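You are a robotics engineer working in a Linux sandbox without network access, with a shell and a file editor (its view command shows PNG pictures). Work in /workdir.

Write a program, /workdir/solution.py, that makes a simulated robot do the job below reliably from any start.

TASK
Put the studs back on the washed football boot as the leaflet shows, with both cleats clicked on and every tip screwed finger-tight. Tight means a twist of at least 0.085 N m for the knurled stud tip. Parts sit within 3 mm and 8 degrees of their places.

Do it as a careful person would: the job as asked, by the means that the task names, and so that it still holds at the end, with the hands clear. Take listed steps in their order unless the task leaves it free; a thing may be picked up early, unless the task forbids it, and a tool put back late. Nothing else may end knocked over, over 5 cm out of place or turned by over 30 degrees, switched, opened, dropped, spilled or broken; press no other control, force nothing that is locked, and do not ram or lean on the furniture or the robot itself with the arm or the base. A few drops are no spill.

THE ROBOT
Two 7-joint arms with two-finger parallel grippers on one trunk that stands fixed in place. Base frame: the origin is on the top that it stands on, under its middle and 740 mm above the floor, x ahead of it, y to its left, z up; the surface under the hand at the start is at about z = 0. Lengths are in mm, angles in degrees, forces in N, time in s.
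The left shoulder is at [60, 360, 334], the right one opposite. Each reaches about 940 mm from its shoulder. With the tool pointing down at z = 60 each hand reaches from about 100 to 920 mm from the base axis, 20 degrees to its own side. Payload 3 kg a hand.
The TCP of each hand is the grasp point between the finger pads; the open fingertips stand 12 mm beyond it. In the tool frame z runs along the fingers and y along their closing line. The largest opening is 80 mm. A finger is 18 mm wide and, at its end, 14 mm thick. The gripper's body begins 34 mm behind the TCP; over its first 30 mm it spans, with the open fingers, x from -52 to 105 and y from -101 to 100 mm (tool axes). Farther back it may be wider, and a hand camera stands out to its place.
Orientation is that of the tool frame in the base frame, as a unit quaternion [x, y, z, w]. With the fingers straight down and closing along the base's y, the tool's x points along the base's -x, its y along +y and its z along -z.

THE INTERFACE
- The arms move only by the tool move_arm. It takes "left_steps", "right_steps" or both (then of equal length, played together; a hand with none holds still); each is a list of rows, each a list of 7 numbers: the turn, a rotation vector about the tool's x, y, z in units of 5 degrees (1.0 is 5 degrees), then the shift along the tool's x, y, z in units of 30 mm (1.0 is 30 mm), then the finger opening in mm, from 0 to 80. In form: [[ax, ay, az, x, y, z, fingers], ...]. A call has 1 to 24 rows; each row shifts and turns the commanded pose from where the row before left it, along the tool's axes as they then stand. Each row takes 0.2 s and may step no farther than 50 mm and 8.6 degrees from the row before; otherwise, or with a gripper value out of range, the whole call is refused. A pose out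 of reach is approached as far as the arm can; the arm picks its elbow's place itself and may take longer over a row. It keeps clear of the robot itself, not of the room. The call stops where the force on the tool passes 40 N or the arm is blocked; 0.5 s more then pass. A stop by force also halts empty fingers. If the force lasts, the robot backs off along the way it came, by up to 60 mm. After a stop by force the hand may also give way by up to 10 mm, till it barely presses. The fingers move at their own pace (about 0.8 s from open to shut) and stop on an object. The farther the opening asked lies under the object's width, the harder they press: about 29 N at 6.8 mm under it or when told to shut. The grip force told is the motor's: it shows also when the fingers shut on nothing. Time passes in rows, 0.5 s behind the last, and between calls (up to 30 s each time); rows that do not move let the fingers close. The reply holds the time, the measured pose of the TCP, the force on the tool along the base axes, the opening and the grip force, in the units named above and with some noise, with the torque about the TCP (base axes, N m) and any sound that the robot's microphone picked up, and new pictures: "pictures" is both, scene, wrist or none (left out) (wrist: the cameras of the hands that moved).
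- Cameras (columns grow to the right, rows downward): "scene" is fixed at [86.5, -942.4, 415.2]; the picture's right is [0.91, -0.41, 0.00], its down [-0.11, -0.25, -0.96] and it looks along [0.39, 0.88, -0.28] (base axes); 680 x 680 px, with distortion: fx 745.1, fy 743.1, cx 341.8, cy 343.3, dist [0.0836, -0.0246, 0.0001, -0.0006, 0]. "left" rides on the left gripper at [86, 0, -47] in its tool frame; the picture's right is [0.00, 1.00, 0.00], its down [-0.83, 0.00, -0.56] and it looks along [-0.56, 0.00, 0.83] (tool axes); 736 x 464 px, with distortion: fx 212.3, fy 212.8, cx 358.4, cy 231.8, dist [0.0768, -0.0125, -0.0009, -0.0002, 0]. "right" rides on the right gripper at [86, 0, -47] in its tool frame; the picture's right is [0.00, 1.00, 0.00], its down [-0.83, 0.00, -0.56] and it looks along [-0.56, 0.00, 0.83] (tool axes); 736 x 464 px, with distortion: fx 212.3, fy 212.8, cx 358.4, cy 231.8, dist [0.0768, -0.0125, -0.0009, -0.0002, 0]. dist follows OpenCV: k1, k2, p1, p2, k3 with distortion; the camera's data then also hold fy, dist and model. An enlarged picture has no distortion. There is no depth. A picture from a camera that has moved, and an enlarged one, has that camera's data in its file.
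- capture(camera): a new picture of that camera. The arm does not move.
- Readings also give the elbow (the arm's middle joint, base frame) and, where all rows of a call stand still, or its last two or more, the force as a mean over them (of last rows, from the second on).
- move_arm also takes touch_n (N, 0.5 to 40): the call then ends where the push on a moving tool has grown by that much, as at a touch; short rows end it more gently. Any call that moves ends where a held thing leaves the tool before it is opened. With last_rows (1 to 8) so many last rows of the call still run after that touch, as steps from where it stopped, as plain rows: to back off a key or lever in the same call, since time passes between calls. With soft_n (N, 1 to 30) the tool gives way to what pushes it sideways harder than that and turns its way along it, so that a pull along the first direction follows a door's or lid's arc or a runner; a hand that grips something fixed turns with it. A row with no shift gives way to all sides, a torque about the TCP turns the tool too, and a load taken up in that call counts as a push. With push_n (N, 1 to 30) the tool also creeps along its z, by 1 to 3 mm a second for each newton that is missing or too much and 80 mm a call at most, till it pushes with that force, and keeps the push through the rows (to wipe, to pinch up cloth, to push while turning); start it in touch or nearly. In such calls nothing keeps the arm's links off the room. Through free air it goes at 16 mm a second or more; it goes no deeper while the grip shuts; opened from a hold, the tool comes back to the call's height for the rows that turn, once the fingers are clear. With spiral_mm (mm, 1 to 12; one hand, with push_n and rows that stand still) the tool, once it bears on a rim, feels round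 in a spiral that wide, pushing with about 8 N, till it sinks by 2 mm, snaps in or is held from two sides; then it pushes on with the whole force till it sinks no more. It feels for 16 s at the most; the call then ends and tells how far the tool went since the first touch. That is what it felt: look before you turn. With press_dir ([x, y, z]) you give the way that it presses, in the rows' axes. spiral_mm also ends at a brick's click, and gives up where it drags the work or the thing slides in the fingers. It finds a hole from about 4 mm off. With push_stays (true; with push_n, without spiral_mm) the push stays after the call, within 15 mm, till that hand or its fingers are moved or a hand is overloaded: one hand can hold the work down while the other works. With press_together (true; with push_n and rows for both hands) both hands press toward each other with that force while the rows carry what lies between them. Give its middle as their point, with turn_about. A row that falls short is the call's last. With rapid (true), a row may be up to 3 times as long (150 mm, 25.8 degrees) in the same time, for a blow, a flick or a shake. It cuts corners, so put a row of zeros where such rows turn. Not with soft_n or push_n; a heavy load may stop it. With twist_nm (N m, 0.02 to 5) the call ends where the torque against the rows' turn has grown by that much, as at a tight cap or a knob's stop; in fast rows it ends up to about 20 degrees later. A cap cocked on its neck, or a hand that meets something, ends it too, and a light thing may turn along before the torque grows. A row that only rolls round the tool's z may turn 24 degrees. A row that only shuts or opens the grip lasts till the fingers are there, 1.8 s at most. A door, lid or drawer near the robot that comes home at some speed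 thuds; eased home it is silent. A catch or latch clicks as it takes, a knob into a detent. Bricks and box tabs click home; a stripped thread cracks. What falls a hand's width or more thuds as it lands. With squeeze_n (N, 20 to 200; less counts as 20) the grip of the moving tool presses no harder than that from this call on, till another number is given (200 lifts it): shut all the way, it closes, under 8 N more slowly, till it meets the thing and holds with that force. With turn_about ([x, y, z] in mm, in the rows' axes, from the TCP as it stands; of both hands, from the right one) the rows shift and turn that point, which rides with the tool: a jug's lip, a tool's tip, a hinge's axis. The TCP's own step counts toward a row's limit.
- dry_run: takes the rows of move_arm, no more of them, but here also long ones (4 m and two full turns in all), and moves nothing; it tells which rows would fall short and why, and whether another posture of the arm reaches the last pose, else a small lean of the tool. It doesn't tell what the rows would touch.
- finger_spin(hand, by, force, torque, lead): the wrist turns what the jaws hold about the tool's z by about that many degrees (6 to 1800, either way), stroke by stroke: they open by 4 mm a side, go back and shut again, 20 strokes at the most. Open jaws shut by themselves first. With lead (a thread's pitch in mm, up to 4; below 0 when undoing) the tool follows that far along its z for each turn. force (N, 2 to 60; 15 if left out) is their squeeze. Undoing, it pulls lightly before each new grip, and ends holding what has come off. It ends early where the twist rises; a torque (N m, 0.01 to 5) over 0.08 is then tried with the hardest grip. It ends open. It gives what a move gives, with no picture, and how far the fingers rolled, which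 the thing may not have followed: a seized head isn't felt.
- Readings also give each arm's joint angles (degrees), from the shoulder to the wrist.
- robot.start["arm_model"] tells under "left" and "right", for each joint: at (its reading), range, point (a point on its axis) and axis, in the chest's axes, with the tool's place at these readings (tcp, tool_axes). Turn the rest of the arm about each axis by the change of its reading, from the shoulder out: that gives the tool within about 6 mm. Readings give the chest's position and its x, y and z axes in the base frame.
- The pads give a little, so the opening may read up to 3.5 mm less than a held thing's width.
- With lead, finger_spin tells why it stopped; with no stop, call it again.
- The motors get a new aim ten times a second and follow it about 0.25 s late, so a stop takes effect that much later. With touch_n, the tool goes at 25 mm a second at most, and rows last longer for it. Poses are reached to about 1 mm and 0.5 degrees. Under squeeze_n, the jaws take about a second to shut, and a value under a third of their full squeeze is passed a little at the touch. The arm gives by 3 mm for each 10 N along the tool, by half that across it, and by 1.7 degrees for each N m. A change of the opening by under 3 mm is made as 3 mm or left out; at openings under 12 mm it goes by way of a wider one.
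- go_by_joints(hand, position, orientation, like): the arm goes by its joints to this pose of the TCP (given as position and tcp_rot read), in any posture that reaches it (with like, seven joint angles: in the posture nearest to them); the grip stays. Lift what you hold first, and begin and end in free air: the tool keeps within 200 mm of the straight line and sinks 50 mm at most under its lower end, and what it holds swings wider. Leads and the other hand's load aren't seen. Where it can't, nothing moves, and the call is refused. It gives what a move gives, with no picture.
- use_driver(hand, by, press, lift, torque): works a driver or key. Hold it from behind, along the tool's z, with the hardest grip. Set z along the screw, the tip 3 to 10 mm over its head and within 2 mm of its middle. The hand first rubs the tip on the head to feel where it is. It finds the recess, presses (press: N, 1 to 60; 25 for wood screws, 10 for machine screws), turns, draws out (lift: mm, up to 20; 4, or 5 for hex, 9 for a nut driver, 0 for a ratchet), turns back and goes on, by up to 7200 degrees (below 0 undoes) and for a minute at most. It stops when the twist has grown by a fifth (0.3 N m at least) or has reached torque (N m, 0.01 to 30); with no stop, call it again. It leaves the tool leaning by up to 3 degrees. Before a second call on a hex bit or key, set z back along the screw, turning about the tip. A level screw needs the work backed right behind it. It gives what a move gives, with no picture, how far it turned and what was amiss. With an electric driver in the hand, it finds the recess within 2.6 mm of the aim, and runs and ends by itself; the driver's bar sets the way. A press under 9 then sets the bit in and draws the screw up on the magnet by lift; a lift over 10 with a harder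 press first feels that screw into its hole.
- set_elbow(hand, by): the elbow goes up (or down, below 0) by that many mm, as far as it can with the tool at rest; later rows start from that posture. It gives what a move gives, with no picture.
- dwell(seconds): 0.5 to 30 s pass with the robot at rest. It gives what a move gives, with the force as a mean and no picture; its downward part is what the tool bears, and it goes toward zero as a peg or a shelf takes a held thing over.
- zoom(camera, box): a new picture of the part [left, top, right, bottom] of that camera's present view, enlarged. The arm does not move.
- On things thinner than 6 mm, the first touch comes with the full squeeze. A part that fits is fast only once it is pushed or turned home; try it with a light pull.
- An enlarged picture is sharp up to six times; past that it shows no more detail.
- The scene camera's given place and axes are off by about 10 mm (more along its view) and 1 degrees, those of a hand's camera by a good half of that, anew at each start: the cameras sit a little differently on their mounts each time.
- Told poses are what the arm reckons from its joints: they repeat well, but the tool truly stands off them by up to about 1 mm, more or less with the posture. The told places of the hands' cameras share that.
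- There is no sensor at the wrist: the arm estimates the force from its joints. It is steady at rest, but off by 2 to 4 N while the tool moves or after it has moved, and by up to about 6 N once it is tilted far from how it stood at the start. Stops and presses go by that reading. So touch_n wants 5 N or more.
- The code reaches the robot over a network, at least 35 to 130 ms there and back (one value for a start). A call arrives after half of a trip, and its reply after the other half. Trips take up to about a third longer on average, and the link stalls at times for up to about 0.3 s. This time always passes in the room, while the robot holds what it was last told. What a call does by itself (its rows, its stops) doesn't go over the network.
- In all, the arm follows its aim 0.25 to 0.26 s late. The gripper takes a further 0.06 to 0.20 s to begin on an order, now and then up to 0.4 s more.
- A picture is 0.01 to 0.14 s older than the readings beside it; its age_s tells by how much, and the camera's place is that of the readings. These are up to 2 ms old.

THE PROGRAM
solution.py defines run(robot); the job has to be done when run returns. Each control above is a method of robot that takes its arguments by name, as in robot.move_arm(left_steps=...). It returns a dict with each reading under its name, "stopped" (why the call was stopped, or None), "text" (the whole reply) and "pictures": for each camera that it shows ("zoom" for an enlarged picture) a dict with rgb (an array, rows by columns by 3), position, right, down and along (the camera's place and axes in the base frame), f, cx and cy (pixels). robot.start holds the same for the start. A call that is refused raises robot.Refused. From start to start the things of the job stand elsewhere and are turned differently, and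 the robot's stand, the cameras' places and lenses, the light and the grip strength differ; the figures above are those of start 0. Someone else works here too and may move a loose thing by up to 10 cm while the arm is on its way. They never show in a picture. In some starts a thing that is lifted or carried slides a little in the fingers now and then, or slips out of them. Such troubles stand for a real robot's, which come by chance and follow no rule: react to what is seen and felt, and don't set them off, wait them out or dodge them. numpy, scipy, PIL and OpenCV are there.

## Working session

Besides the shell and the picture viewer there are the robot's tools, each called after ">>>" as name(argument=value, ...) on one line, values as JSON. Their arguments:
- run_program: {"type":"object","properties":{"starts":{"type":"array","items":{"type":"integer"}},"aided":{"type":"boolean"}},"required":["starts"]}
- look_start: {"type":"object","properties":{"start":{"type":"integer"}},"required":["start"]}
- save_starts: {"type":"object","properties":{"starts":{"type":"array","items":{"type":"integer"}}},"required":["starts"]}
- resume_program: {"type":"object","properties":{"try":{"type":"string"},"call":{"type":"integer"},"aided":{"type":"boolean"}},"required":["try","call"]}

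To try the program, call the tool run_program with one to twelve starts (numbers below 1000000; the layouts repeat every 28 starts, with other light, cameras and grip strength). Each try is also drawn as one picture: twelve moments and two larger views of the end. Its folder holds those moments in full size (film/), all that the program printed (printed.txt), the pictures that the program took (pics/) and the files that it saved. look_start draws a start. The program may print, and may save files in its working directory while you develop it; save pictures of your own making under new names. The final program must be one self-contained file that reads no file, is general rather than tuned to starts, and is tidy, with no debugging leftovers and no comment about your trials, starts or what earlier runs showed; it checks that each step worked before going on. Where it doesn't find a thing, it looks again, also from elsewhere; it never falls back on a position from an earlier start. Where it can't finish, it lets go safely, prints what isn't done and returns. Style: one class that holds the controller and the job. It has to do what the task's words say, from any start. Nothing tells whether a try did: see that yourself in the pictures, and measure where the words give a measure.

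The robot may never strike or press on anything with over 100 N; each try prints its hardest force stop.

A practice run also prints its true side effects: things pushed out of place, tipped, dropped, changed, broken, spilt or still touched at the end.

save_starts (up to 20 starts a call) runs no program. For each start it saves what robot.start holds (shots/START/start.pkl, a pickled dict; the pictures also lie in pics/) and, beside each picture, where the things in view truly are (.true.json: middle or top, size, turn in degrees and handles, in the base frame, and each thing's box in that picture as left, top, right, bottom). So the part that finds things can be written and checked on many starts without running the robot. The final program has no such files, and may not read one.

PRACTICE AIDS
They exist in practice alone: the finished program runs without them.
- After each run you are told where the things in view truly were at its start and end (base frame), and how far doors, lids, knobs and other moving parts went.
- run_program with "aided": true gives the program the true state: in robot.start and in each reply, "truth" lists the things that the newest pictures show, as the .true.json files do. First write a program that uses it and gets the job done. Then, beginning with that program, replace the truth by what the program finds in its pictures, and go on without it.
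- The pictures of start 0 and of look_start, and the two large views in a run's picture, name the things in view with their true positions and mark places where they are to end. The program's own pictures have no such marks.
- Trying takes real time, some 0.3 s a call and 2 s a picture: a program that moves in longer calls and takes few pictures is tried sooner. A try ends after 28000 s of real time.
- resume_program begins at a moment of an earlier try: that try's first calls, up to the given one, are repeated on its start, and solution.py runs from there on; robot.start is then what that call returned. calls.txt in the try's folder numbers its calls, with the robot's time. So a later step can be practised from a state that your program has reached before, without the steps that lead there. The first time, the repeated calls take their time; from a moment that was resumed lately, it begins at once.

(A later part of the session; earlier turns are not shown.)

```bash
cd /workdir && sed -n 1,420p job.py
```

```text
"""Puts the cleats, collars and tips back on a football boot that stands sole up.

Lengths are in mm, angles in degrees; places are in the base frame unless a name says otherwise.
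"""
import itertools

import cv2
import numpy as np
from scipy.optimize import least_squares, minimize
from scipy.spatial.transform import Rotation

HANDS = ("left", "right")
UP = np.array([0.0, 0.0, 1.0])

# The arms: link offsets in each link's own axes, and the signs that mirror the left arm's joints.
UPPER_ARM = np.array([82.5, 0.0, 316.0])
FOREARM = np.array([-82.5, 0.0, 384.0])
WRIST = np.array([-88.0, 0.0, 207.0])
MIRROR = {"left": np.array([-1, 1, -1, 1, -1, 1, -1]), "right": np.ones(7)}
FINGERTIP = 12.0
PARKED = np.array([-35.0, -35, 0, 115, 0, 100, -30])
# Balls (x, y, z, radius) that enclose a hand with its camera, in the tool frame.
PALM = np.array([[0, y, z, 48] for y in (-65, 0, 65) for z in (-60, -110)]
                + [[0, -35, -10, 32], [0, 35, -10, 32], [90, 0, -67, 24], [50, 0, -80, 24]], float)

# The leaflet: the lean of its face, and its three dark green boots as (across, up the face) from its foot's middle.
LEAFLET_LEAN = np.radians(63.0)
DRAWINGS = np.array([[150, 205], [-50, 75], [-150, 67]])

# The wooden boards: length, width and height, and the level that parts stand on.
BOARDS = {"peg board": (200, 100, 12, 16), "block": (150, 100, 18, 18)}

# The boot, from its middle, with the heel toward +y: seats, and (y, half width, underside) of its body.
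BUSHES = np.array([[-21, 91, 150.0], [21, 91, 150.0], [-28, -5, 146.4], [28, -5, 146.4],
                   [-29, -50, 146.4], [29, -50, 146.4]])
PEGS = np.array([[0, -27, 147.3], [-3, -90, 147.3]])
SOLE = 141.0
BOOT_BODY = np.array([[-130, 2, 105], [-120, 23, 103], [-100, 38, 96], [-70, 46, 85], [-45, 48, 75], [-10, 43, 52],
                      [10, 41, 40], [80, 39, 42], [100, 37, 42], [115, 28, 44], [125, 14, 70], [130, 2, 100]], float)

# The parts: (radius, height) outlines about their middles, the height of the body that the pads take,
# and how far above a standing part's foot the fingertips stay.
SHAPES = {
    "cleat": {"profile": np.array([[0, -7], [6.9, -7], [6.9, 0.5], [4.1, 7], [0, 7]]), "grip": -3.0, "fingertips": 1.5},
    "orange": {"profile": np.array([[5.4, -5], [8.75, -5], [8.75, 4.2], [8, 5], [6.2, 5], [5.4, 4.2]]),
               "grip": 0.0, "fingertips": 2.0},
    "white": {"profile": np.array([[5.4, -3.5], [8.75, -3.5], [8.75, 2.7], [8, 3.5], [6.2, 3.5], [5.4, 2.7]]),
              "grip": 0.0, "fingertips": 1.3},
    "tip": {"profile": np.array([[0, -8], [2.4, -8], [2.4, -2.5], [6.85, -2.5], [6.85, 5.5], [4.4, 8.3], [0, 8.3]]),
            "grip": 1.5, "fingertips": 6.8},
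}


class Trouble(Exception):
    """A step did not work."""


class BootJob:
    """The controller of both arms and the job."""

    def __init__(self, robot):
        self.robot = robot
        self.state = robot.start
        model = robot.start["arm_model"]
        self.shoulder = {h: np.add(robot.start["chest position"], model[h]["point"][1]) for h in HANDS}
        self.limits = {h: np.array(model[h]["range"], float) for h in HANDS}
        self.opening = dict.fromkeys(HANDS, 80.0)
        self.mount = {h: np.zeros(6) for h in HANDS}
        self.lens = {h: self.lens_in_tool(h) for h in HANDS}
        self.tint = {h: np.ones(3, np.float32) for h in HANDS}
        self.sole = {}
        self.boot = None
        self.leaflet = None
        self.boards = {}
        self.loose = []
        self.shell = self.gripper_shell()

    # ------------------------------------------------------------------ geometry

    @staticmethod
    def turn(axis, degrees):
        """Rotation matrices about the axis 0, 1 or 2, for an angle or an array of angles."""
        angle = np.radians(np.asarray(degrees, float))
        i, j = (axis + 1) % 3, (axis + 2) % 3
        matrix = np.zeros(angle.shape + (3, 3))
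        matrix[..., axis, axis] = 1
        matrix[..., i, i] = matrix[..., j, j] = np.cos(angle)
        matrix[..., j, i] = np.sin(angle)
        matrix[..., i, j] = -np.sin(angle)
        return matrix

    def attitude(self, yaw, tilt=0.0):
        """The tool pointing down, turned by yaw and tilted about its closing line (above 0 lifts the camera)."""
        return self.turn(2, yaw) @ self.turn(1, 180 + tilt)

    @staticmethod
    def unit(vector):
        return vector / np.maximum(np.linalg.norm(vector, axis=-1, keepdims=True), 1e-9)

    @staticmethod
    def angle_between(first, second):
        return np.degrees(Rotation.from_matrix(first.T @ second).magnitude())

    # ------------------------------------------------------------------ kinematics

    def links(self, hand, joints):
        """Places of elbow, wrist and TCP, and the axes of each link, for rows of joint angles."""
        angles = np.atleast_2d(joints) * MIRROR[hand]
        axes = list(itertools.accumulate((self.turn(2 - k % 2, angles[:, k]) for k in range(7)), np.matmul))
        elbow = self.shoulder[hand] + axes[2] @ UPPER_ARM
        wrist = elbow + axes[3] @ FOREARM
        return elbow, wrist, wrist + axes[5] @ WRIST, axes

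    def postures(self, hand, place, axes, margin=5.0):
        """Rows of joint angles that reach a pose, found for a fine series of angles of the last joint."""
        last = np.arange(-209.0, 209.0, 1.5)
        sixth = axes @ self.turn(2, -last)
        reach = place - sixth @ WRIST - self.shoulder[hand]
        upper, fore = np.linalg.norm(UPPER_ARM), np.linalg.norm(FOREARM)
        straight = np.arctan2(UPPER_ARM[0], UPPER_ARM[2]) - np.arctan2(FOREARM[0], FOREARM[2])
        found = []
        with np.errstate(invalid="ignore"):
            bend = np.degrees(straight + np.arccos(((reach ** 2).sum(1) - upper ** 2 - fore ** 2) / (2 * upper * fore)))
            in_fourth = self.turn(1, -bend) @ UPPER_ARM + FOREARM
            in_sixth = np.einsum("nji,nj->ni", sixth, reach)
            sine = np.degrees(np.arcsin(-in_sixth[:, 1] / in_fourth[:, 0]))
            for roll in (sine, 180 - sine):
                pitch = np.degrees(np.arctan2(in_fourth[:, 0] * np.cos(np.radians(roll)), in_fourth[:, 2])
                                   - np.arctan2(in_sixth[:, 0], in_sixth[:, 2]))
                third = sixth @ self.turn(1, -pitch) @ self.turn(2, -roll) @ self.turn(1, -bend)
                for sign in (1, -1):
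                    first_three = np.degrees([np.arctan2(sign * third[:, 1, 2], sign * third[:, 0, 2]),
                                              sign * np.arccos(third[:, 2, 2]),
                                              np.arctan2(sign * third[:, 2, 1], -sign * third[:, 2, 0])])
                    angles = (np.array([*first_three, bend, roll, pitch]).T + 180) % 360 - 180
                    found.append(np.c_[angles, last] * MIRROR[hand])
        found = np.vstack(found)
        low, high = self.limits[hand].T
        return found[((found > low + margin) & (found < high - margin)).all(1)]

    def strain(self, hand, joints):
        """How awkward postures are: a swung elbow, a rolled forearm and joints near their limits count."""
        joints = np.atleast_2d(joints)
        low, high = self.limits[hand].T
        room = np.minimum(joints - low, high - joints)
        near = (np.clip(1 - room / [25, 25, 25, 14, 25, 25, 30], 0, None) ** 2).sum(1)
        return (joints[:, 2] / 70) ** 2 + (joints[:, 4] / 70) ** 2 + 4 * near

    def follow(self, hand, joints, poses):
        """The postures that carry one posture on through nearby poses, or None where a limit is in the way."""
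        chain = [joints]
        low, high = self.limits[hand].T
        for place, goal in poses:
            for _ in range(3):
                elbow, wrist, tcp, axes = self.links(hand, joints)
                hinges = np.array([axes[k][0][:, 2 - k % 2] for k in range(7)]) * MIRROR[hand][:, None]
                levers = tcp - np.vstack([[self.shoulder[hand]] * 3, elbow, wrist, wrist, tcp])
                jacobian = np.c_[np.cross(hinges, levers), 300 * hinges].T
                miss = np.r_[place - tcp[0], 300 * Rotation.from_matrix(goal @ axes[6][0].T).as_rotvec()]
                joints = joints + np.degrees(np.linalg.pinv(jacobian) @ miss)
            if np.linalg.norm(miss) > 1 or (joints < low + 3).any() or (joints > high - 3).any() \
                    or abs(joints - chain[-1]).max() > 15:
                return None
            chain.append(joints)
        return np.array(chain)

    # ------------------------------------------------------------------ clearances

    @staticmethod
    def box_points(low, high, spacing):
        """Points on the faces of a box."""
        counts = [int(np.ceil((b - a) / spacing)) + 1 for a, b in zip(low, high)]
        grid = np.array(list(itertools.product(*map(np.linspace, low, high, counts))))
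        return grid[((grid == low) | (grid == high)).any(1)]

    def gripper_shell(self):
        """Points on the gripper's body, its fittings and its camera, in the tool frame."""
        body = self.box_points([-1, -102, -104], [1, 102, -34], 14)
        body = np.vstack([np.c_[share * np.interp(body[:, 2], [-104, -34], [30, 20]), body[:, 1:]][
            (abs(share) == 1) | (body[:, 2] == -34) | (abs(body[:, 1]) == 102)] for share in (-1, -0.33, 0.33, 1)])
        camera = self.box_points([-13, -14, -13], [13, 14, 13], 13) @ self.turn(1, 34) + [91.5, 0, -67.5]
        rod = np.linspace([30, 0, -90], [80, 0, -68], 5)
        flange = [[45 * np.cos(a), 45 * np.sin(a), z] for a in np.radians(range(0, 360, 20)) for z in (-107, -125, -143, -160)]
        return np.unique(np.vstack([body, camera, rod, flange, self.box_points([-53, -45, -81], [-31, 45, -44], 15),
                                    self.box_points([-42, -91, -145], [42, -45, -108], 23),
                                    self.box_points([-6, 45, -128], [6, 104, -104], 20)]), axis=0)

    def hand_points(self, opening):
        """Points on the whole hand at this opening, in the tool frame."""
        finger = np.vstack([self.box_points([-9, 0, -6], [9, 14.5, FINGERTIP], 9),
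                            self.box_points([-10, 10, -34], [10, 26, -20], 20), [[-10, 21, -13], [10, 21, -13]]])
        finger = finger + [0, opening / 2, 0]
        return np.vstack([self.shell, finger, finger * [1, -1, 1]])

    def arm_balls(self, hand, joints):
        """Balls that enclose the moving links: their middles for each posture, and their radii."""
        elbow, wrist, tcp, axes = self.links(hand, joints)
        shoulder = np.broadcast_to(self.shoulder[hand], elbow.shape)
        layout = [(shoulder, 1, [0, 55, 0], 68), (shoulder, 1, [0, -55, 0], 68), (shoulder, 1, [0, 0, 100], 72),
                  (shoulder, 2, [0, 0, 190], 68), (shoulder, 2, [35, 0, 255], 72),
                  (elbow, 3, [0, 50, 0], 64), (elbow, 3, [0, -50, 0], 64), (elbow, 3, [-55, 0, 65], 72),
                  (wrist, 4, [0, 0, -255], 64), (wrist, 4, [0, 0, -190], 66),
                  *[(wrist, 4, [0, y, z], 50) for y in (-65, 0, 65) for z in (-130, -65)],
                  *[(wrist, 4, [0, y, 0], 50) for y in (-75, -30, 30, 75)],
                  (wrist, 5, [-44, 0, 0], 52), (tcp, 6, [0, 0, -190], 50), (tcp, 6, [0, 0, -235], 50)]
        return (np.stack([origin + axes[link] @ offset for origin, link, offset, _ in layout], axis=1),
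                np.array([radius for *_, radius in layout], float))

    @staticmethod
    def box_distance(points, low, high):
        beyond = np.maximum(np.subtract(low, points), np.subtract(points, high))
        return np.linalg.norm(np.maximum(beyond, 0), axis=-1) + np.minimum(beyond.max(-1), 0)

    @staticmethod
    def rod_distance(points, start, end, radius):
        start, span = np.asarray(start, float), np.subtract(end, start)
        share = np.clip((points - start) @ span / (span @ span), 0, 1)
        return np.linalg.norm(points - start - share[..., None] * span, axis=-1) - radius

    def local(self, points, pose):
        """Points in the frame of a thing that stands on the table at (x, y, yaw)."""
        return (points - [pose[0], pose[1], 0]) @ self.turn(2, pose[2])

    def placed(self, points, pose):
        """Points of a thing's own frame in the base frame."""
        return points @ self.turn(2, -pose[2]) + [pose[0], pose[1], 0]

    def boot_distance(self, points):
        """Distance to the boot and its stand."""
        own = self.local(points, self.boot)
        x, y, z = np.moveaxis(own, -1, 0)
        stations, widths, undersides = BOOT_BODY.T
        slope = np.interp(y, stations, np.gradient(widths, stations))
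        beside = np.maximum((abs(x) - np.interp(y, stations, widths)) / np.hypot(1, slope), abs(y) - stations[-1])
        beside = np.maximum(beside, abs(x) - widths.max())
        over = np.maximum(z - SOLE, 0.85 * (np.interp(y, stations, undersides) - z))
        body = np.hypot(np.maximum(beside, 0), np.maximum(over, 0)) + np.minimum(np.maximum(beside, over), 0)
        return np.minimum.reduce([body, self.box_distance(own, [-50, -22, -20], [50, 132, 8]),
                                  self.box_distance(own, [-45, -16, 0], [45, 126, 13]),
                                  self.box_distance(own, [-12, 48, 0], [12, 82, 60])])

    def leaflet_distance(self, points):
        """Distance to the leaflet, taken as a solid wedge whose face rises from the frame's y axis."""
        own = self.local(points, self.leaflet)
        face = own[..., 2] * np.cos(LEAFLET_LEAN) - own[..., 0] * np.sin(LEAFLET_LEAN)
        return np.maximum(face, self.box_distance(own, [0, -212, -20], [200, 212, 267]))

    def room_distance(self, points):
        """Distance to the tall things: wall, camera mast, arm bases, boot and leaflet."""
        found = [self.rod_distance(points, [-10, 0, 0], [-10, 0, 40], 62),
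                 self.box_distance(points, [-125, -30, 80], [68, 30, 112]),
                 self.rod_distance(points, [-20, 0, 110], [-200, 0, 800], 30),
                 self.box_distance(points, [-260, -90, 800], [-50, 90, 1000])]
        if self.boot is not None:
            found += [self.boot[0] + 480 - points[..., 0], self.boot_distance(points),
                      np.maximum(self.boot[1] + 720 - points[..., 1], points[..., 2] - 280)]
        if self.leaflet is not None:
            found.append(self.leaflet_distance(points))
        else:
            found.append(np.maximum(points[..., 2] - 275, 330 - points[..., 0]))
        return np.minimum.reduce(found)

    def base_distance(self, hand, points):
        """Distance to the fixed foot and the column of an arm."""
        x, y, z = self.shoulder[hand]
        return np.minimum(self.rod_distance(points, [x, y, 0], [x, y, z], 70),
                          self.box_distance(points, [x - 155, y - 97, -20], [x + 73, y + 97, 25]))

    def low_distance(self, points, spare=None):
        """Distance to the boards and to the small parts, but for those at the spared place."""
        found = [np.full(points.shape[:-1], 99.0)]
        for name, pose in self.boards.items():
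            half = np.divide(BOARDS[name][:3], [2, 2, 1])
            found.append(self.box_distance(self.local(points, pose), -half, half))
        for part in self.loose:
            if spare is None or np.linalg.norm(part["at"][:2] - spare[:2]) > 9:
                found.append(np.linalg.norm(points - part["at"], axis=-1) - 10.5)
        return np.minimum.reduce(found)

    def hand_clearance(self, places, axes, opening):
        """The least distance of the hand to the tall things and the arm bases, for each pose."""
        points = np.einsum("nij,kj->nki", axes, self.hand_points(opening)) + places[:, None]
        return np.minimum.reduce([self.room_distance(points), *(self.base_distance(h, points) for h in HANDS)]).min(1)

    def arm_clearance(self, hand, joints, partner):
        """The least distance of the arm's links to the room, the robot and the other arm, for each posture."""
        balls, radii = self.arm_balls(hand, joints)
        _, _, tcp, axes = self.links(hand, joints)
        other = self.other(hand)
        gaps = [(np.minimum.reduce([self.room_distance(balls), balls[..., 2] - 25, self.base_distance(other, balls)])
                 - radii).min(1),
                (self.base_distance(hand, balls[:, 10:]) - radii[10:]).min(1) + 15]
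        palm = np.einsum("nij,kj->nki", axes[6], PALM[:, :3]) + tcp[:, None]
        gaps.append(self.ball_gap(palm, PALM[:, 3], balls[:, :5], radii[:5]) + 15)
        gaps.append(self.ball_gap(*self.all_balls(hand, joints), *self.all_balls(other, partner)) - 10)
        return np.minimum.reduce(gaps)

    def all_balls(self, hand, joints):
        """Balls that enclose the arm and its hand."""
        balls, radii = self.arm_balls(hand, joints)
        _, _, tcp, axes = self.links(hand, joints)
        palm = np.einsum("nij,kj->nki", axes[6], PALM[:, :3]) + tcp[:, None]
        return np.concatenate([balls, palm], axis=1), np.r_[radii, PALM[:, 3]]

    @staticmethod
    def ball_gap(first, first_radii, second, second_radii):
        gaps = np.linalg.norm(first[:, :, None] - second[:, None], axis=-1) - first_radii[:, None] - second_radii
        return gaps.min((1, 2))

    def free_air(self, hand, joints):
        """The clearance of arm, hand and load on a journey, for each posture."""
        _, _, tcp, axes = self.links(hand, joints)
        points = np.einsum("nij,kj->nki", axes[6], self.hand_points(self.opening[hand])[::3]) + tcp[:, None]
        points = np.concatenate([points, (tcp + 24 * axes[6][:, :, 2])[:, None]], axis=1)
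        gaps = [self.room_distance(points), points[..., 2] - 22, *(self.base_distance(h, points) for h in HANDS)]
        if self.boot is not None:
            gaps.append(self.box_distance(self.local(points, self.boot), [-38, -100, 140], [38, 100, 163]))
        return np.minimum(np.minimum.reduce(gaps).min(1), self.arm_clearance(hand, joints, self.joints(self.other(hand))))

    # ------------------------------------------------------------------ moves

    @staticmethod
    def other(hand):
        return HANDS[hand == "left"]

    def joints(self, hand):
        return np.array(self.state[f"{hand}_joint angles"], float)

    def pose(self, hand):
        return (np.array(self.state[f"{hand}_position"], float),
                Rotation.from_quat(self.state[f"{hand}_tcp_rot"]).as_matrix())

    def call(self, control, **arguments):
        """Runs a control that moves the robot and keeps its readings."""
        self.state = getattr(self.robot, control)(**arguments)
        return self.state

    def leg_is_free(self, hand, start, end, ends):
        """Whether a straight line of the joints keeps its distance; near the journey's ends less will do."""
        path = np.linspace(start, end, int(abs(end - start).max() / 3) + 2)
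        needed = np.full(len(path), 25.0)
        for joints, clearance in ends:
            needed = np.minimum(needed, clearance - 2 + 0.5 * np.maximum(abs(path - joints).max(1) - 4, 0))
        return bool((self.free_air(hand, path) >= needed).all())

    def route(self, hand, goal):
        """Postures that lead to the goal through free air, by way of raised postures where needed."""
        start = self.joints(hand)
        ends = [(joints, self.free_air(hand, joints)[0]) for joints in (start, goal)]
        if self.leg_is_free(hand, start, goal, ends):
            return [goal]
        nodes = [start, goal]
        for joints in (start, goal):
            _, _, tcp, axes = self.links(hand, joints)
            outward = self.unit((tcp[0] - self.shoulder[hand]) * [1, 1, 0])
            for rise, out in itertools.product((70, 160, 300), (0, 60, -60)):
                options = self.postures(hand, tcp[0] + rise * UP + out * outward, axes[6][0])
                if len(options):
                    nodes.append(options[np.linalg.norm(options - joints, axis=1).argmin()])
        for share, lean in itertools.product((0, 0.5, 1), (-10, -40)):
            joints = start + share * (goal - start)
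            nodes.append(np.array([np.clip(joints[0] + joints[2], -30, 60), lean, 0, 110, 0, 70 - lean, joints[6]]))
        queue, reached = [(0.0, 0.0, [0])], set()
        while queue:
            queue.sort(reverse=True)
            _, length, chain = queue.pop()
            if chain[-1] in reached or len(chain) > 1 and not self.leg_is_free(hand, nodes[chain[-2]], nodes[chain[-1]], ends):
                continue
            if chain[-1] == 1:
                return [nodes[k] for k in chain[1:]]
            reached.add(chain[-1])
            for k in set(range(len(nodes))) - reached:
                further = length + 20 + np.linalg.norm(nodes[k] - nodes[chain[-1]])
                queue.append((further + np.linalg.norm(goal - nodes[k]), further, chain + [k]))
        raise Trouble(f"no free way for the {hand} arm")

    def travel(self, hand, goal):
        """Takes the arm to a posture, in legs short enough to keep to the planned line."""
        start = self.joints(hand)
        for node in self.route(hand, goal):
            legs = int(np.ceil((abs(node - start) / [50, 50, 50, 50, 70, 70, 110]).max()))
            for joints in np.linspace(start, node, legs + 1)[1:]:
                _, _, tcp, axes = self.links(hand, np.linspace(self.joints(hand), joints, 25)[1:])
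                try:
                    self.call("go_by_joints", hand=hand, position=tcp[-1].tolist(), like=joints.tolist(),
                              orientation=Rotation.from_matrix(axes[6][-1]).as_quat().tolist())
                except self.robot.Refused:
                    self.sweep(hand, zip(tcp, axes[6]))
                if self.state["stopped"] or np.linalg.norm(self.pose(hand)[0] - tcp[-1]) > 10:
                    raise Trouble(f"the {hand} arm was held up on its way")
            start = node

    def sweep(self, hand, poses, **options):
        """Moves the tool through the poses, from where it is measured to be."""
        here, now = self.pose(hand)
        rows = []
        for place, axes in poses:
            spin = Rotation.from_matrix(now.T @ axes).as_rotvec(degrees=True)
            rows.append([*spin / 5, *now.T @ (place - here) / 30, self.opening[hand]])
            here, now = place, axes
        return self.call("move_arm", **{f"{hand}_steps": np.array(rows).tolist()}, **options)

    def glide(self, hand, place, axes=None, step=30.0, **options):
        """Moves the tool in a straight line."""
        here, now = self.pose(hand)
        spin = Rotation.from_matrix(now.T @ (now if axes is None else axes)).as_rotvec(degrees=True)
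        count = int(np.clip(np.ceil(max(np.linalg.norm(place - here) / step, np.linalg.norm(spin) / 6)), 1, 24))
        return self.sweep(hand, [(here + share * (place - here), now @ Rotation.from_rotvec(share * spin, degrees=True).as_matrix())
                                 for share in np.arange(1, count + 1) / count], **options)

    def fingers(self, hand, opening, **options):
        """Opens or shuts the fingers and tells the opening that they reach."""
        self.opening[hand] = float(opening)
        self.call("move_arm", **{f"{hand}_steps": [[0.0] * 6 + [float(opening)]] * 2}, **options)
        return self.state[f"{hand}_width"]

    def best_posture(self, hand, place, axes, clearance=15.0):
        """The easiest posture for a pose that keeps its distance, with its strain, or None."""
        options = self.postures(hand, place, axes)
        if len(options):
```

```bash
cd /workdir && sed -n 420,909p job.py
```

```text
        if len(options):
            options = options[np.argsort(self.strain(hand, options))][::max(1, len(options) // 40)]
            gaps = self.arm_clearance(hand, options, PARKED)
            costs = np.where(gaps > clearance, self.strain(hand, options) + np.clip(1 - gaps / 50, 0, 1), np.inf)
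            if np.isfinite(costs.min()):
                return options[costs.argmin()], costs.min()
        return None

    def park(self, hand):
        """Folds an arm up and out of the other arm's way."""
        if abs(self.joints(hand) - PARKED)[:6].max() > 8:
            self.travel(hand, np.r_[PARKED[:6], np.clip(self.joints(hand)[6], -120, 60)])

    # ------------------------------------------------------------------ cameras

    def lens_in_tool(self, hand):
        """A hand camera's data, with its told place and axes in the tool frame."""
        picture = self.state["pictures"][hand]
        place, axes = self.pose(hand)
        return {**picture, "hand": hand, "position": (picture["position"] - place) @ axes,
                **{key: picture[key] @ axes for key in ("right", "down", "along")}}

    def lens_at(self, hand, place, axes):
        """A hand camera's data for a pose of the tool."""
        lens = self.lens[hand]
        return {**lens, "position": place + axes @ lens["position"],
                **{key: axes @ lens[key] for key in ("right", "down", "along")}}

    def viewpoint(self, picture, mount=None):
        """Where a picture was truly taken from: its told place and axes, corrected by the mount's error."""
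        mount = self.mount[picture["hand"]] if mount is None else mount
        axes = np.array([picture["right"], picture["down"], picture["along"]]).T
        return picture["position"] + axes @ mount[:3], axes @ Rotation.from_rotvec(mount[3:], degrees=True).as_matrix()

    def project(self, picture, points, mount=None):
        """Pixels of points; those behind the camera or far outside its view come out far off the picture."""
        place, axes = self.viewpoint(picture, mount)
        seen = (points - place) @ axes
        flat = seen[..., :2] / np.maximum(seen[..., 2:], 1e-3)
        if "dist" in picture:
            k1, k2, p1, p2 = picture["dist"][:4]
            square = np.minimum((flat ** 2).sum(-1, keepdims=True), 4.5)
            flat = flat * (1 + k1 * square + k2 * square ** 2 + 2 * np.clip(flat, -2, 2) @ [[p2], [p1]]) + square * [p2, p1]
        return np.clip(flat * [picture["f"], picture.get("fy", picture["f"])] + [picture["cx"], picture["cy"]], -9e3, 9e3)

    @staticmethod
    def within(picture, pixels, border=0):
        return ((pixels >= border) & (pixels <= np.subtract(picture["rgb"].shape[1::-1], 1 + border))).all(-1)

    def photograph(self, hand, box=None):
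        """A picture of a hand's camera, or of a box in its view, without the camera's colour cast."""
        reply = self.robot.capture(camera=hand) if box is None else self.robot.zoom(camera=hand, box=box)
        picture, = reply["pictures"].values()
        return {**picture, "rgb": picture["rgb"] / self.tint[hand], "hand": hand, "arms": {h: self.joints(h) for h in HANDS}}

    def zoom(self, hand, points, margin):
        """An enlarged picture that shows the points with a margin around them."""
        lens = self.lens_at(hand, *self.pose(hand))
        corners = np.reshape(points, (-1, 1, 3)) + margin * np.vstack([np.eye(3), -np.eye(3)])
        pixels = self.project(lens, corners.reshape(-1, 3))
        full = np.array(lens["rgb"].shape[1::-1], float)
        size = full * np.clip((np.ptp(pixels, axis=0) / full).max(), 1 / 6, 1)
        corner = np.clip((pixels.min(0) + pixels.max(0) - size) / 2, 0, full - size)
        return self.photograph(hand, np.r_[corner, corner + size].astype(int).tolist())

    def in_sight(self, picture, points):
        """Which points lie in the picture and are hidden neither by the room nor by the arms."""
        shown = self.within(picture, self.project(picture, points), 2)
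        ends = points[shown]
        sight = self.viewpoint(picture)[0] - ends
        rays = ends[:, None] + sight[:, None] * np.linspace(0, 0.9, 45)[:, None] ** 1.5
        gaps = [self.room_distance(rays).min(1), *(self.base_distance(h, rays).min(1) for h in HANDS)]
        for hand, joints in picture["arms"].items():
            balls, radii = (self.arm_balls if hand == picture["hand"] else self.all_balls)(hand, joints)
            offsets = balls - ends[:, None]
            shares = np.clip(np.einsum("nki,ni->nk", offsets, sight) / (sight ** 2).sum(1, keepdims=True), 0, 0.9)
            gaps.append((np.linalg.norm(offsets - shares[..., None] * sight[:, None], axis=-1) - radii).min(1))
        shown[shown] = np.minimum.reduce(gaps) > 0
        return shown

    def sight_map(self, picture, grid):
        """Which points of a fine grid are in sight."""
        coarse = self.in_sight(picture, grid[3::6, 3::6]).astype(np.uint8)
        return cv2.resize(coarse, grid.shape[1::-1], interpolation=cv2.INTER_NEAREST) > 0

    @staticmethod
    def level_grid(middle, half, pitch):
        """A level grid of points about a middle; its rows run along y and its columns along x."""
        xs, ys = (np.arange(-round(h / pitch), round(h / pitch) + 1) * pitch for h in np.broadcast_to(half, 2))
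        return np.stack([*np.meshgrid(xs, ys), np.zeros((len(ys), len(xs)))], axis=-1) + middle

    def sample(self, picture, grid, image=None):
        """The picture's colours, or the values of an image made from it, at a grid of points."""
        image = (picture["rgb"] if image is None else image).astype(np.float32)
        return cv2.remap(image, self.project(picture, grid).astype(np.float32), None, cv2.INTER_LINEAR)

    def vantage(self, hand, target, distances, yaws, tilts, raised=0.0):
        """The easiest posture, or None, in which the target shows so many degrees over the picture's middle."""
        lens, found = self.lens[hand], []
        sight = self.turn(1, raised) @ lens["along"]
        for distance, yaw, tilt in itertools.product(distances, yaws, tilts):
            axes = self.attitude(yaw, tilt)
            posture = self.best_posture(hand, target - axes @ (lens["position"] + distance * sight), axes)
            if posture and self.free_air(hand, posture[0])[0] > 15:
                found.append(posture)
        return min(found, key=lambda posture: posture[1])[0] if found else None

    def look_down(self, hand, target, heights):
        """Brings a hand's camera about straight over the target, and tells whether it could."""
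        self.park(self.other(hand))
        posture = self.vantage(hand, target, heights, (0, 180, -25, 25, 155, 205), (14, 22), raised=15)
        if posture is not None:
            self.travel(hand, posture)
            self.call("dwell", seconds=0.5)
        return posture is not None

    # ------------------------------------------------------------------ the boot and the leaflet

    @staticmethod
    def greenness(rgb):
        red, green, blue = np.moveaxis(rgb.astype(np.float32), -1, 0)
        return (green - np.maximum(red, blue)) / (green + 12)

    def green_patches(self, picture, level, least):
        """The (x, y) points of each green patch, as if it lay on this level."""
        grid = self.level_grid([400, 0, level], (400, 700), 2.0)
        green = (self.greenness(self.sample(picture, grid)) > least).astype(np.uint8)
        count, labels = cv2.connectedComponents(cv2.morphologyEx(green, cv2.MORPH_OPEN, np.ones((3, 3))))
        return [grid[labels == label][:, :2] for label in range(1, count)]

    def spot_boot(self, picture):
        """The boot's (x, y, yaw) from the green patch of its sole and the brass on it, or None."""
        def brass(pose):
            windows = [self.sample(picture, self.level_grid(bush, 8, 1.0)) for bush in self.placed(BUSHES, pose)]
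            return sum((window[..., 0] / (window[..., 1] + 1)).max() for window in windows)

        for points in self.green_patches(picture, SOLE, 0.12):
            (x, y), size, turned = cv2.minAreaRect(points.astype(np.float32))
            if 230 < max(size) < 280 and 75 < min(size) < 112 and 4 * len(points) > 0.6 * size[0] * size[1]:
                yaw = (turned + 90 * (size[0] < size[1])) % 180 - 90
                return np.array(max((x, y, yaw), (x, y, yaw + 180), key=brass))
        return None

    def spot_leaflet(self, picture):
        """The leaflet's (x, y, yaw) from the boots that are printed on it, or None."""
        model = DRAWINGS[:, 1] * np.cos(LEAFLET_LEAN) + 1j * DRAWINGS[:, 0]
        options = [[points.mean(0) @ [1, 1j] for points in self.green_patches(picture, level, 0.25) if 100 < len(points) < 2500]
                   for level in DRAWINGS[:, 1] * np.sin(LEAFLET_LEAN)]
        best, least = None, 16.0
        for seen in map(np.array, itertools.product(*options)):
            spin = np.exp(1j * np.angle(np.vdot(model - model.mean(), seen)))
            foot = (seen - spin * model).mean()
            miss = abs(seen - spin * model - foot).max()
            if miss < least and spin.real > 0.5:
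                best, least = np.array([foot.real, foot.imag, np.angle(spin, deg=True)]), miss
        return best

    def get_bearings(self, hand):
        """Finds the camera's colour cast, the boot and the leaflet from high above; then calibrates the camera."""
        for x, y in ((310, -40), (380, -180), (330, 140), (250, -100)):
            if not self.look_down(hand, np.array([x, y, 0.0]), (480, 520)):
                continue
            picture = self.photograph(hand)
            table = self.level_grid([280, 0, 5], (180, 450), 8)
            grey = np.median(self.sample(picture, table)[self.in_sight(picture, table)], axis=0)
            self.tint[hand] *= grey / grey.mean()
            picture["rgb"] /= grey / grey.mean()
            boot = self.spot_boot(picture)
            if self.leaflet is None:
                self.leaflet = self.spot_leaflet(picture)
            if boot is not None and self.leaflet is not None:
                self.boot = boot
                self.calibrate(hand)
                self.boot = self.sole[hand][:3].copy()
                leaflet = self.spot_leaflet(picture)
                self.leaflet = self.leaflet if leaflet is None else leaflet
                return
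        raise Trouble(f"the {hand} camera does not find the boot and the leaflet")

    def bush_ring(self, picture, near, reach):
        """Where the brass ring of a bush shows in the level plane through near, with the match's quality."""
        pitch = 0.15
        grid = self.level_grid(near, reach + 6.9, pitch)
        red, green, _ = np.moveaxis(self.sample(picture, grid), -1, 0)
        brass = np.clip((red - green) / (red + green + 10), 0.01, 0.09)
        radius = np.linalg.norm(self.level_grid([0, 0, 0], 6.9, pitch), axis=-1)
        ring = np.clip((1 - abs(radius - 3.95)) / 0.3 + 0.5, 0, 1).astype(np.float32)
        match = cv2.matchTemplate(brass, ring, cv2.TM_CCOEFF_NORMED)
        row, column = np.add(np.unravel_index(match[1:-1, 1:-1].argmax(), np.subtract(match.shape, 2)), 1)
        peak = [index + 0.5 * (a - c) / min(a - 2 * b + c, -1e-6) for index, (a, b, c) in
                ((column, match[row, column - 1:column + 2]), (row, match[row - 1:row + 2, column]))]
        return near + np.r_[(np.array(peak) - (len(match) - 1) / 2) * pitch, 0], match[row, column]

    def on_sole(self, hand, points, sole=None):
        """Points of the boot's frame as this arm reckons them."""
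        sole = self.sole[hand] if sole is None else sole
        return self.placed(points, sole) + sole[3] * UP

    def calibrate(self, hand):
        """Looks at the bushes from several sides to find both the sole's pose and the camera's mount."""
        self.sole[hand] = np.r_[self.boot, 0.0]
        middle = self.on_sole(hand, BUSHES.mean(0))
        heading = np.degrees(np.arctan2(*(middle - self.shoulder[hand])[1::-1]))
        sightings, views = [], 0
        for swing, tilt in ((-70, 25), (0, 0), (80, 35), (160, 5), (110, -10), (30, 40)):
            yaws = heading + MIRROR[hand][0] * (swing + np.array([-15, 0, 15]))
            posture = self.vantage(hand, middle, (150, 180, 215), yaws, (tilt - 8, tilt, tilt + 8))
            if posture is None:
                continue
            self.travel(hand, posture)
            self.call("dwell", seconds=0.5)
            before = len(sightings)
            for group in (BUSHES[:2], BUSHES[2:]):
                picture = self.zoom(hand, self.on_sole(hand, group), 20)
                for bush in group:
                    ring, quality = self.bush_ring(picture, self.on_sole(hand, bush), 14 if views < 3 else 5)
                    if quality > 0.55:
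                        sightings.append((picture, bush, self.project(picture, ring), views))
            if len(sightings) >= before + 3:
                views += 1
                error = self.adjust(hand, sightings)
                if views >= 4 and error < 0.2:
                    return
            else:
                del sightings[before:]
        if views < 3 or error > 0.4:
            del self.sole[hand]
            raise Trouble(f"the {hand} camera does not make out the bushes")

    def adjust(self, hand, sightings):
        """Fits the mount and the sole's pose to sighted bushes and tells the usual miss in mm."""
        views = sightings[-1][3] + 1

        def misses(values):
            mount, sole, wobble = values[:6], values[6:10], values[10:].reshape(views, 3)
            seen = [(self.project(picture, self.on_sole(hand, bush, sole) + wobble[view], mount) - pixel) * 170 / picture["f"]
                    for picture, bush, pixel, view in sightings]
            return np.r_[np.ravel(seen) / 0.07, wobble.ravel() / 0.25, mount / [8, 8, 8, 1, 1, 1], sole[3] / 0.8]

        fit = least_squares(misses, np.r_[self.mount[hand], self.sole[hand], np.zeros(3 * views)], loss="soft_l1", f_scale=2)
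        self.mount[hand], self.sole[hand] = fit.x[:6], fit.x[6:10]
        return 0.07 * np.median(abs(fit.fun[:2 * len(sightings)]))

    # ------------------------------------------------------------------ outlines of the turned parts

    def outline(self, picture, part, jaws=None):
        """Points (from its middle) and tangents of the edges that a part shows; jaws may hide some of them."""
        profile, middle, axis = SHAPES[part["kind"]]["profile"], part["at"], part["axis"]
        eye = self.viewpoint(picture)[0] - middle
        toward = self.unit(eye - (eye @ axis) * axis + 1e-6 * np.cross(axis, [0.6, 0.8, 0]))
        frame = np.array([toward, np.cross(axis, toward), axis])
        eye = frame @ eye
        points, tangents = [], []
        for radius, level in profile[profile[:, 0] > 0]:
            angles = np.linspace(0, 2 * np.pi, int(7 * radius), endpoint=False)
            points.append(np.c_[radius * np.cos(angles), radius * np.sin(angles), np.full(len(angles), level)])
            tangents.append(np.c_[-np.sin(angles), np.cos(angles), 0 * angles])
        for (r0, h0), (r1, h1) in zip(profile, profile[1:]):
            cosine = (r0 + (r1 - r0) * (eye[2] - h0) / (h1 - h0)) / max(eye[0], 1e-6) if h1 > h0 else 2
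            for sine in np.sqrt(1 - cosine ** 2) * np.array([1, -1]) if abs(cosine) < 1 else ():
                ends = np.array([[r0 * cosine, r0 * sine, h0], [r1 * cosine, r1 * sine, h1]])
                points.append(np.linspace(*ends, int((h1 - h0) / 0.9) + 2)[1:-1])
                tangents.append(np.tile(self.unit(ends[1] - ends[0]), (len(points[-1]), 1)))
        points, tangents = np.vstack(points), np.vstack(tangents)
        sight = points[:, None] + self.unit(eye - points)[:, None] * np.arange(0.4, 20, 0.5)[:, None]
        cells = np.clip(np.stack([sight[..., 2] + 10, np.hypot(sight[..., 0], sight[..., 1])]) * 20, 0, 399).astype(int)
        section = cv2.fillPoly(np.zeros((400, 400), np.uint8), [np.round((profile + [0, 10]) * 20).astype(np.int32)], 1)
        hidden = cv2.erode(section, np.ones((5, 5)))[cells[0], cells[1]].any(1)
        if jaws is not None:
            place, axes, opening = jaws
            x, y, z = np.moveaxis((sight @ frame + middle - place) @ axes, -1, 0)
            hidden |= ((abs(x) < 10) & (z < FINGERTIP + 0.7) & (abs(abs(y) - opening / 2 - 7) < 7.9)).any(1)
        return points[~hidden] @ frame, tangents[~hidden] @ frame

    def edges_in(self, picture, points, tangents):
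        """Pixels and normals of edge points."""
        pixels, ahead = self.project(picture, np.array([points, points + 0.1 * tangents]))
        return pixels, self.unit(ahead - pixels)[:, ::-1] * [1, -1]

    def scale_at(self, picture, point):
        """Pixels to the millimetre at a point."""
        place, axes = self.viewpoint(picture)
        return picture["f"] / max((point - place) @ axes[:, 2], 1.0)

    def cut_out(self, picture, point, radius, scale):
        """The part of an enlarged picture around a point, at no more than so many pixels to the millimetre."""
        factor = min(1.0, scale / self.scale_at(picture, point))
        rgb = cv2.resize(picture["rgb"], None, fx=factor, fy=factor, interpolation=cv2.INTER_AREA)
        half = int(1.3 * radius * factor * self.scale_at(picture, point)) + 1
        left, top = np.round(factor * self.project(picture, point)) - half
        rgb = cv2.warpAffine(rgb, np.array([[1, 0, -left], [0, 1, -top]]), (2 * half, 2 * half), borderMode=cv2.BORDER_REPLICATE)
        return {**picture, "rgb": rgb, "f": picture["f"] * factor,
                "cx": (picture["cx"] + 0.5) * factor - 0.5 - left, "cy": (picture["cy"] + 0.5) * factor - 0.5 - top}

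    @staticmethod
    def slopes(rgb, blur):
        """Colour gradients across and down a picture, as shares of the brightness."""
        smooth = np.log(cv2.GaussianBlur(rgb.astype(np.float32), (0, 0), blur) + 20)
        return [cv2.Sobel(smooth, cv2.CV_32F, dx, 1 - dx) * blur / 8 for dx in (1, 0)]

    @staticmethod
    def edge_strength(across, down, normals):
        """From 0 to 1, how well gradients bear out edges with these normals."""
        with_normal = np.linalg.norm(across * normals[..., :1] + down * normals[..., 1:], axis=-1)
        with_edge = np.linalg.norm(across * normals[..., 1:] - down * normals[..., :1], axis=-1)
        clear = np.maximum(with_normal - with_edge, 0)
        return clear / (clear + 0.04)

    def search(self, pictures, guesses, reach, jaws=None):
        """Each guess moved, within reach on its level, to where its outline fits best; the best comes first."""
        shifts = self.level_grid([0, 0, 0], reach, 0.35).reshape(-1, 3)
        shifts = shifts[np.linalg.norm(shifts, axis=1) <= reach]
        scores = np.zeros((len(guesses), len(shifts)))
        for picture in pictures:
            picture = self.cut_out(picture, guesses[0]["at"], reach + 16, 3.5)
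            across, down = self.slopes(picture["rgb"], 1.1)
            maps = [self.edge_strength(across, down, np.array([np.cos(a), np.sin(a)])) for a in np.arange(12) * np.pi / 12]
            border = 20
            maps = np.pad(np.array(maps, np.float32), [(0, 0), (border, border), (border, border)])
            for guess, score in zip(guesses, scores):
                points, tangents = self.outline(picture, guess, jaws)
                pixels, normals = self.edges_in(picture, points + guess["at"], tangents)
                moved = self.project(picture, guess["at"] + shifts) - self.project(picture, guess["at"])
                span = int(abs(moved).max()) + 2
                total = np.zeros((2 * span + 1, 2 * span + 1), np.float32)
                bins = np.round(np.arctan2(normals[:, 1], normals[:, 0]) * 12 / np.pi).astype(int) % 12
                for (column, row), facing in zip(np.round(pixels).astype(int) + border - span, bins):
                    window = maps[facing, max(row, 0):row + len(total), max(column, 0):column + len(total)]
                    if window.shape == total.shape:
                        total += window
                columns, rows = np.round(moved).astype(int).T + span
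                score += total[rows, columns] / max(len(pixels), 20) / len(pictures)
        found = [{**guess, "at": guess["at"] + shifts[score.argmax()], "fit": score.max()}
                 for guess, score in zip(guesses, scores)]
        return sorted(found, key=lambda part: -part["fit"])

    def refine(self, pictures, part, play, hinge=None, jaws=None):
        """The part's pose fitted finely; play holds its likely shifts as rows, and it may turn about the hinge."""
        freedoms = 3 + (hinge is not None)
        values, sizes = np.zeros(freedoms), np.linalg.norm(play, axis=1)

        def posed(values):
            spin = Rotation.from_rotvec(np.zeros(3) if hinge is None else hinge * values[3] * 8, degrees=True)
            return part["at"] + values[:3] @ self.unit(play), spin.as_matrix()

        for blur in (0.3, 0.15):
            middle, spin = posed(values)
            views = []
            for picture in pictures:
                points, tangents = self.outline(picture, {**part, "at": middle, "axis": spin @ part["axis"]}, jaws)
                slopes = self.slopes(picture["rgb"], max(0.9, blur * self.scale_at(picture, middle)))
                if len(points) > 10:
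                    views.append((picture, slopes, points @ spin, tangents @ spin))

            def fit(values):
                middle, spin = posed(values)
                total = 0.0
                for picture, slopes, points, tangents in views:
                    pixels, normals = self.edges_in(picture, middle + points @ spin.T, tangents @ spin.T)
                    across, down = (cv2.remap(slope, pixels[None].astype(np.float32), None, cv2.INTER_LINEAR)[0]
                                    for slope in slopes)
                    total += self.edge_strength(across, down, normals).mean() / len(pictures)
                return total

            simplex = np.vstack([values, values + 1.5 * blur * np.eye(freedoms)])
            values = minimize(lambda v: 0.01 * ((v[:3] / sizes) ** 2).sum() - fit(v), values, method="Nelder-Mead",
                              options={"initial_simplex": simplex, "xatol": 0.02, "fatol": 1e-3}).x
        middle, spin = posed(values)
        return {**part, "at": middle, "axis": spin @ part["axis"], "fit": fit(values)}

    # ------------------------------------------------------------------ the survey of the table

    def table_grid(self, level, pitch):
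        return self.level_grid([self.boot[0] / 2 + 210, self.boot[1], level], (self.boot[0] / 2 + 190, 590), pitch)

    @staticmethod
    def hues(rgb):
        """Masks of the blue, the orange, the wooden and the colourless pixels."""
        red, green, blue = np.moveaxis(np.log(rgb + 6), -1, 0)
        return {"cleat": blue - red > 0.55, "orange": red - green > 0.5,
                "wood": (red - blue > 0.3) & (red - green > 0.06), "grey": abs(red - blue) < 0.25}

    def tiles(self, spot):
        """Enlarged pictures of the table around a spot, by whichever hand can look down on it."""
        for hand in sorted(self.sole, key=lambda h: abs(np.linalg.norm((spot - self.shoulder[h])[:2]) - 480)):
            if self.look_down(hand, spot, (400, 440)):
                return [self.photograph(hand, [left, top, left + 250, top + 157]) for top in (24, 165) for left in (121, 355)]
        return []

    def find_boards(self, pictures):
        """Notes the poses of the boards that the pictures show in full."""
        grid = self.table_grid(0, 1.0)
        sights = [self.sight_map(picture, grid + 15 * UP) for picture in pictures]
        for name, (length, width, height, _) in BOARDS.items():
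            votes = sum(shown & self.hues(self.sample(picture, grid))["wood"] & self.hues(self.sample(picture, grid + height * UP))["wood"]
                        for picture, shown in zip(pictures, sights))
            wood = cv2.morphologyEx((votes > 0.5 * sum(sights)).astype(np.uint8), cv2.MORPH_OPEN, np.ones((5, 5)))
            for contour in cv2.findContours(wood, cv2.RETR_EXTERNAL, cv2.CHAIN_APPROX_NONE)[0]:
                middle, size, turned = cv2.minAreaRect(contour)
                if abs(max(size) - length) < 12 and abs(min(size) - width) < 12:
                    self.boards[name] = np.r_[grid[0, 0, :2] + middle, turned + 90 * (size[0] < size[1])]

    def ground(self, point):
        """The level that a part at this place stands on."""
        for name, pose in self.boards.items():
            if (abs(self.local(point, pose)[:2]) < np.divide(BOARDS[name][:2], 2)).all():
                return BOARDS[name][3]
        return 0.0

    def round_spots(self, picture):
        """Places where the picture has edges all around, as a small part has."""
        pitch = 0.8
        grid = self.table_grid(12, pitch)
        shown = self.sight_map(picture, grid)
        if not shown.any():
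            return []
        left, top, width, height = cv2.boundingRect(shown.astype(np.uint8))
        grid, shown = (whole[max(top - 15, 0):top + height + 15, max(left - 15, 0):left + width + 15] for whole in (grid, shown))
        across, down = self.slopes(self.sample(picture, grid), 1.1)
        sides = []
        for normal in np.exp(2j * np.pi * np.arange(12) / 12):
            spoke = np.zeros((27, 27), np.uint8)
            for step in np.arange(4.5, 10, 0.4) * normal / pitch:
                spoke[13 + round(step.imag), 13 + round(step.real)] = 1
            sides.append(cv2.dilate(self.edge_strength(across, down, np.array([normal.real, normal.imag])), spoke))
        roundness = cv2.GaussianBlur(np.sort(sides, axis=0)[1:7].mean(0), (0, 0), 2)
        return grid[shown & (roundness > 0.12) & (roundness == cv2.dilate(roundness, np.ones((21, 21))))]

    def stances(self, kind, spot):
        """The ways in which a part can rest at a spot: upright first, then upside down and lying."""
        axes = [UP] + ([] if kind in ("white", "orange") else [-UP]) + list(self.turn(2, range(0, 360, 20))[:, :, 0])
        parts = [{"kind": kind, "at": np.r_[spot[:2], 0.0], "axis": axis} for axis in axes]
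        return [{**part, "at": part["at"] + (self.ground(spot) - self.underside(part)) * UP} for part in parts]

    def identify(self, picture, spot):
        """The part that fits best at a spot, going by colour and outline, or None."""
        disc = self.level_grid(spot, 9, 0.6)
        inside = np.linalg.norm(disc - spot, axis=-1) < 9
        shares = {name: mask[inside].mean() for name, mask in self.hues(self.sample(picture, disc)).items()}
        kinds = [kind for kind in ("cleat", "orange") if shares[kind] > 0.2] or ["tip", "white"] * int(shares["grey"] > 0.25)
        guesses = [part for kind in kinds for part in self.stances(kind, spot)]
        return self.search([picture], guesses, 7)[0] if guesses else None

    # ------------------------------------------------------------------ ways in and out

    def way_out(self, place, axes, opening):
        """Places that lead the tool from a pose up and back along its fingers into free air, or None."""
        places = np.array([place] + [place + 8 * UP - back * axes[:, 2] for back in range(0, 200, 14)])
        gaps = self.hand_clearance(places, np.tile(axes, (len(places), 1, 1)), opening)
        free = np.flatnonzero(gaps[4:] > 28)
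        return (places[:free[0] + 5], gaps[:free[0] + 5].min()) if len(free) else None

    def access(self, hands, place, axes, opening, spare=None):
        """Plans for the hands that can bring the tool to a pose near the table or the boards without touching."""
        points = self.hand_points(opening) @ axes.T + place
        low = min(points[:len(self.shell), 2].min() - 1, *(self.low_distance(points + shift, spare).min() + 1
                                                           for shift in (0, 8 * UP, 8 * UP - 14 * axes[:, 2])))
        way = self.way_out(place, axes, opening) if low > 1.8 else None
        if way is None or way[1] < 5:
            return []
        plans = [self.reach(hand, way[0], axes) for hand in hands]
        return [{**plan, "opening": opening, "cost": plan["cost"] + 12 / way[1] + 2 / low} for plan in plans if plan]

    def reach(self, hand, places, axes):
        """The plan for an arm to come in along the places, which are listed from the inside out, or None."""
        posture = self.best_posture(hand, places[0], axes, clearance=8)
        chain = posture and self.follow(hand, posture[0], [(place, axes) for place in places[1:]])
        if chain is None or self.arm_clearance(hand, chain, PARKED).min() < 8:
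            return None
        return {"hand": hand, "places": places, "axes": axes, "door": chain[-1], "cost": posture[1]}

    def grip_place(self, part, axes):
        """Where the TCP goes so that the pads take the part's round body low down, but clear what it stands on."""
        shape = SHAPES[part["kind"]]
        corners = np.array([[x, 0, z] for x, z in ((-9, 10), (-7, FINGERTIP), (7, FINGERTIP), (9, 10))]) @ axes.T
        place = part["at"] + shape["grip"] * part["axis"] - 3 * axes[:, 2]
        lowest = self.underside(part) + (shape["fingertips"] if part["axis"][2] > 0.9 and axes[2, 2] < -0.99 else 1.3)
        place[2] = lowest - corners[:, 2].min()
        return place

    @staticmethod
    def underside(part):
        """The height of a part's lowest point."""
        radius, level = SHAPES[part["kind"]]["profile"].T
        upright = part["axis"][2]
        return part["at"][2] + (level * upright - radius * np.sqrt(max(1 - upright ** 2, 0))).min()


def run(robot):
    BootJob(robot).run()
```

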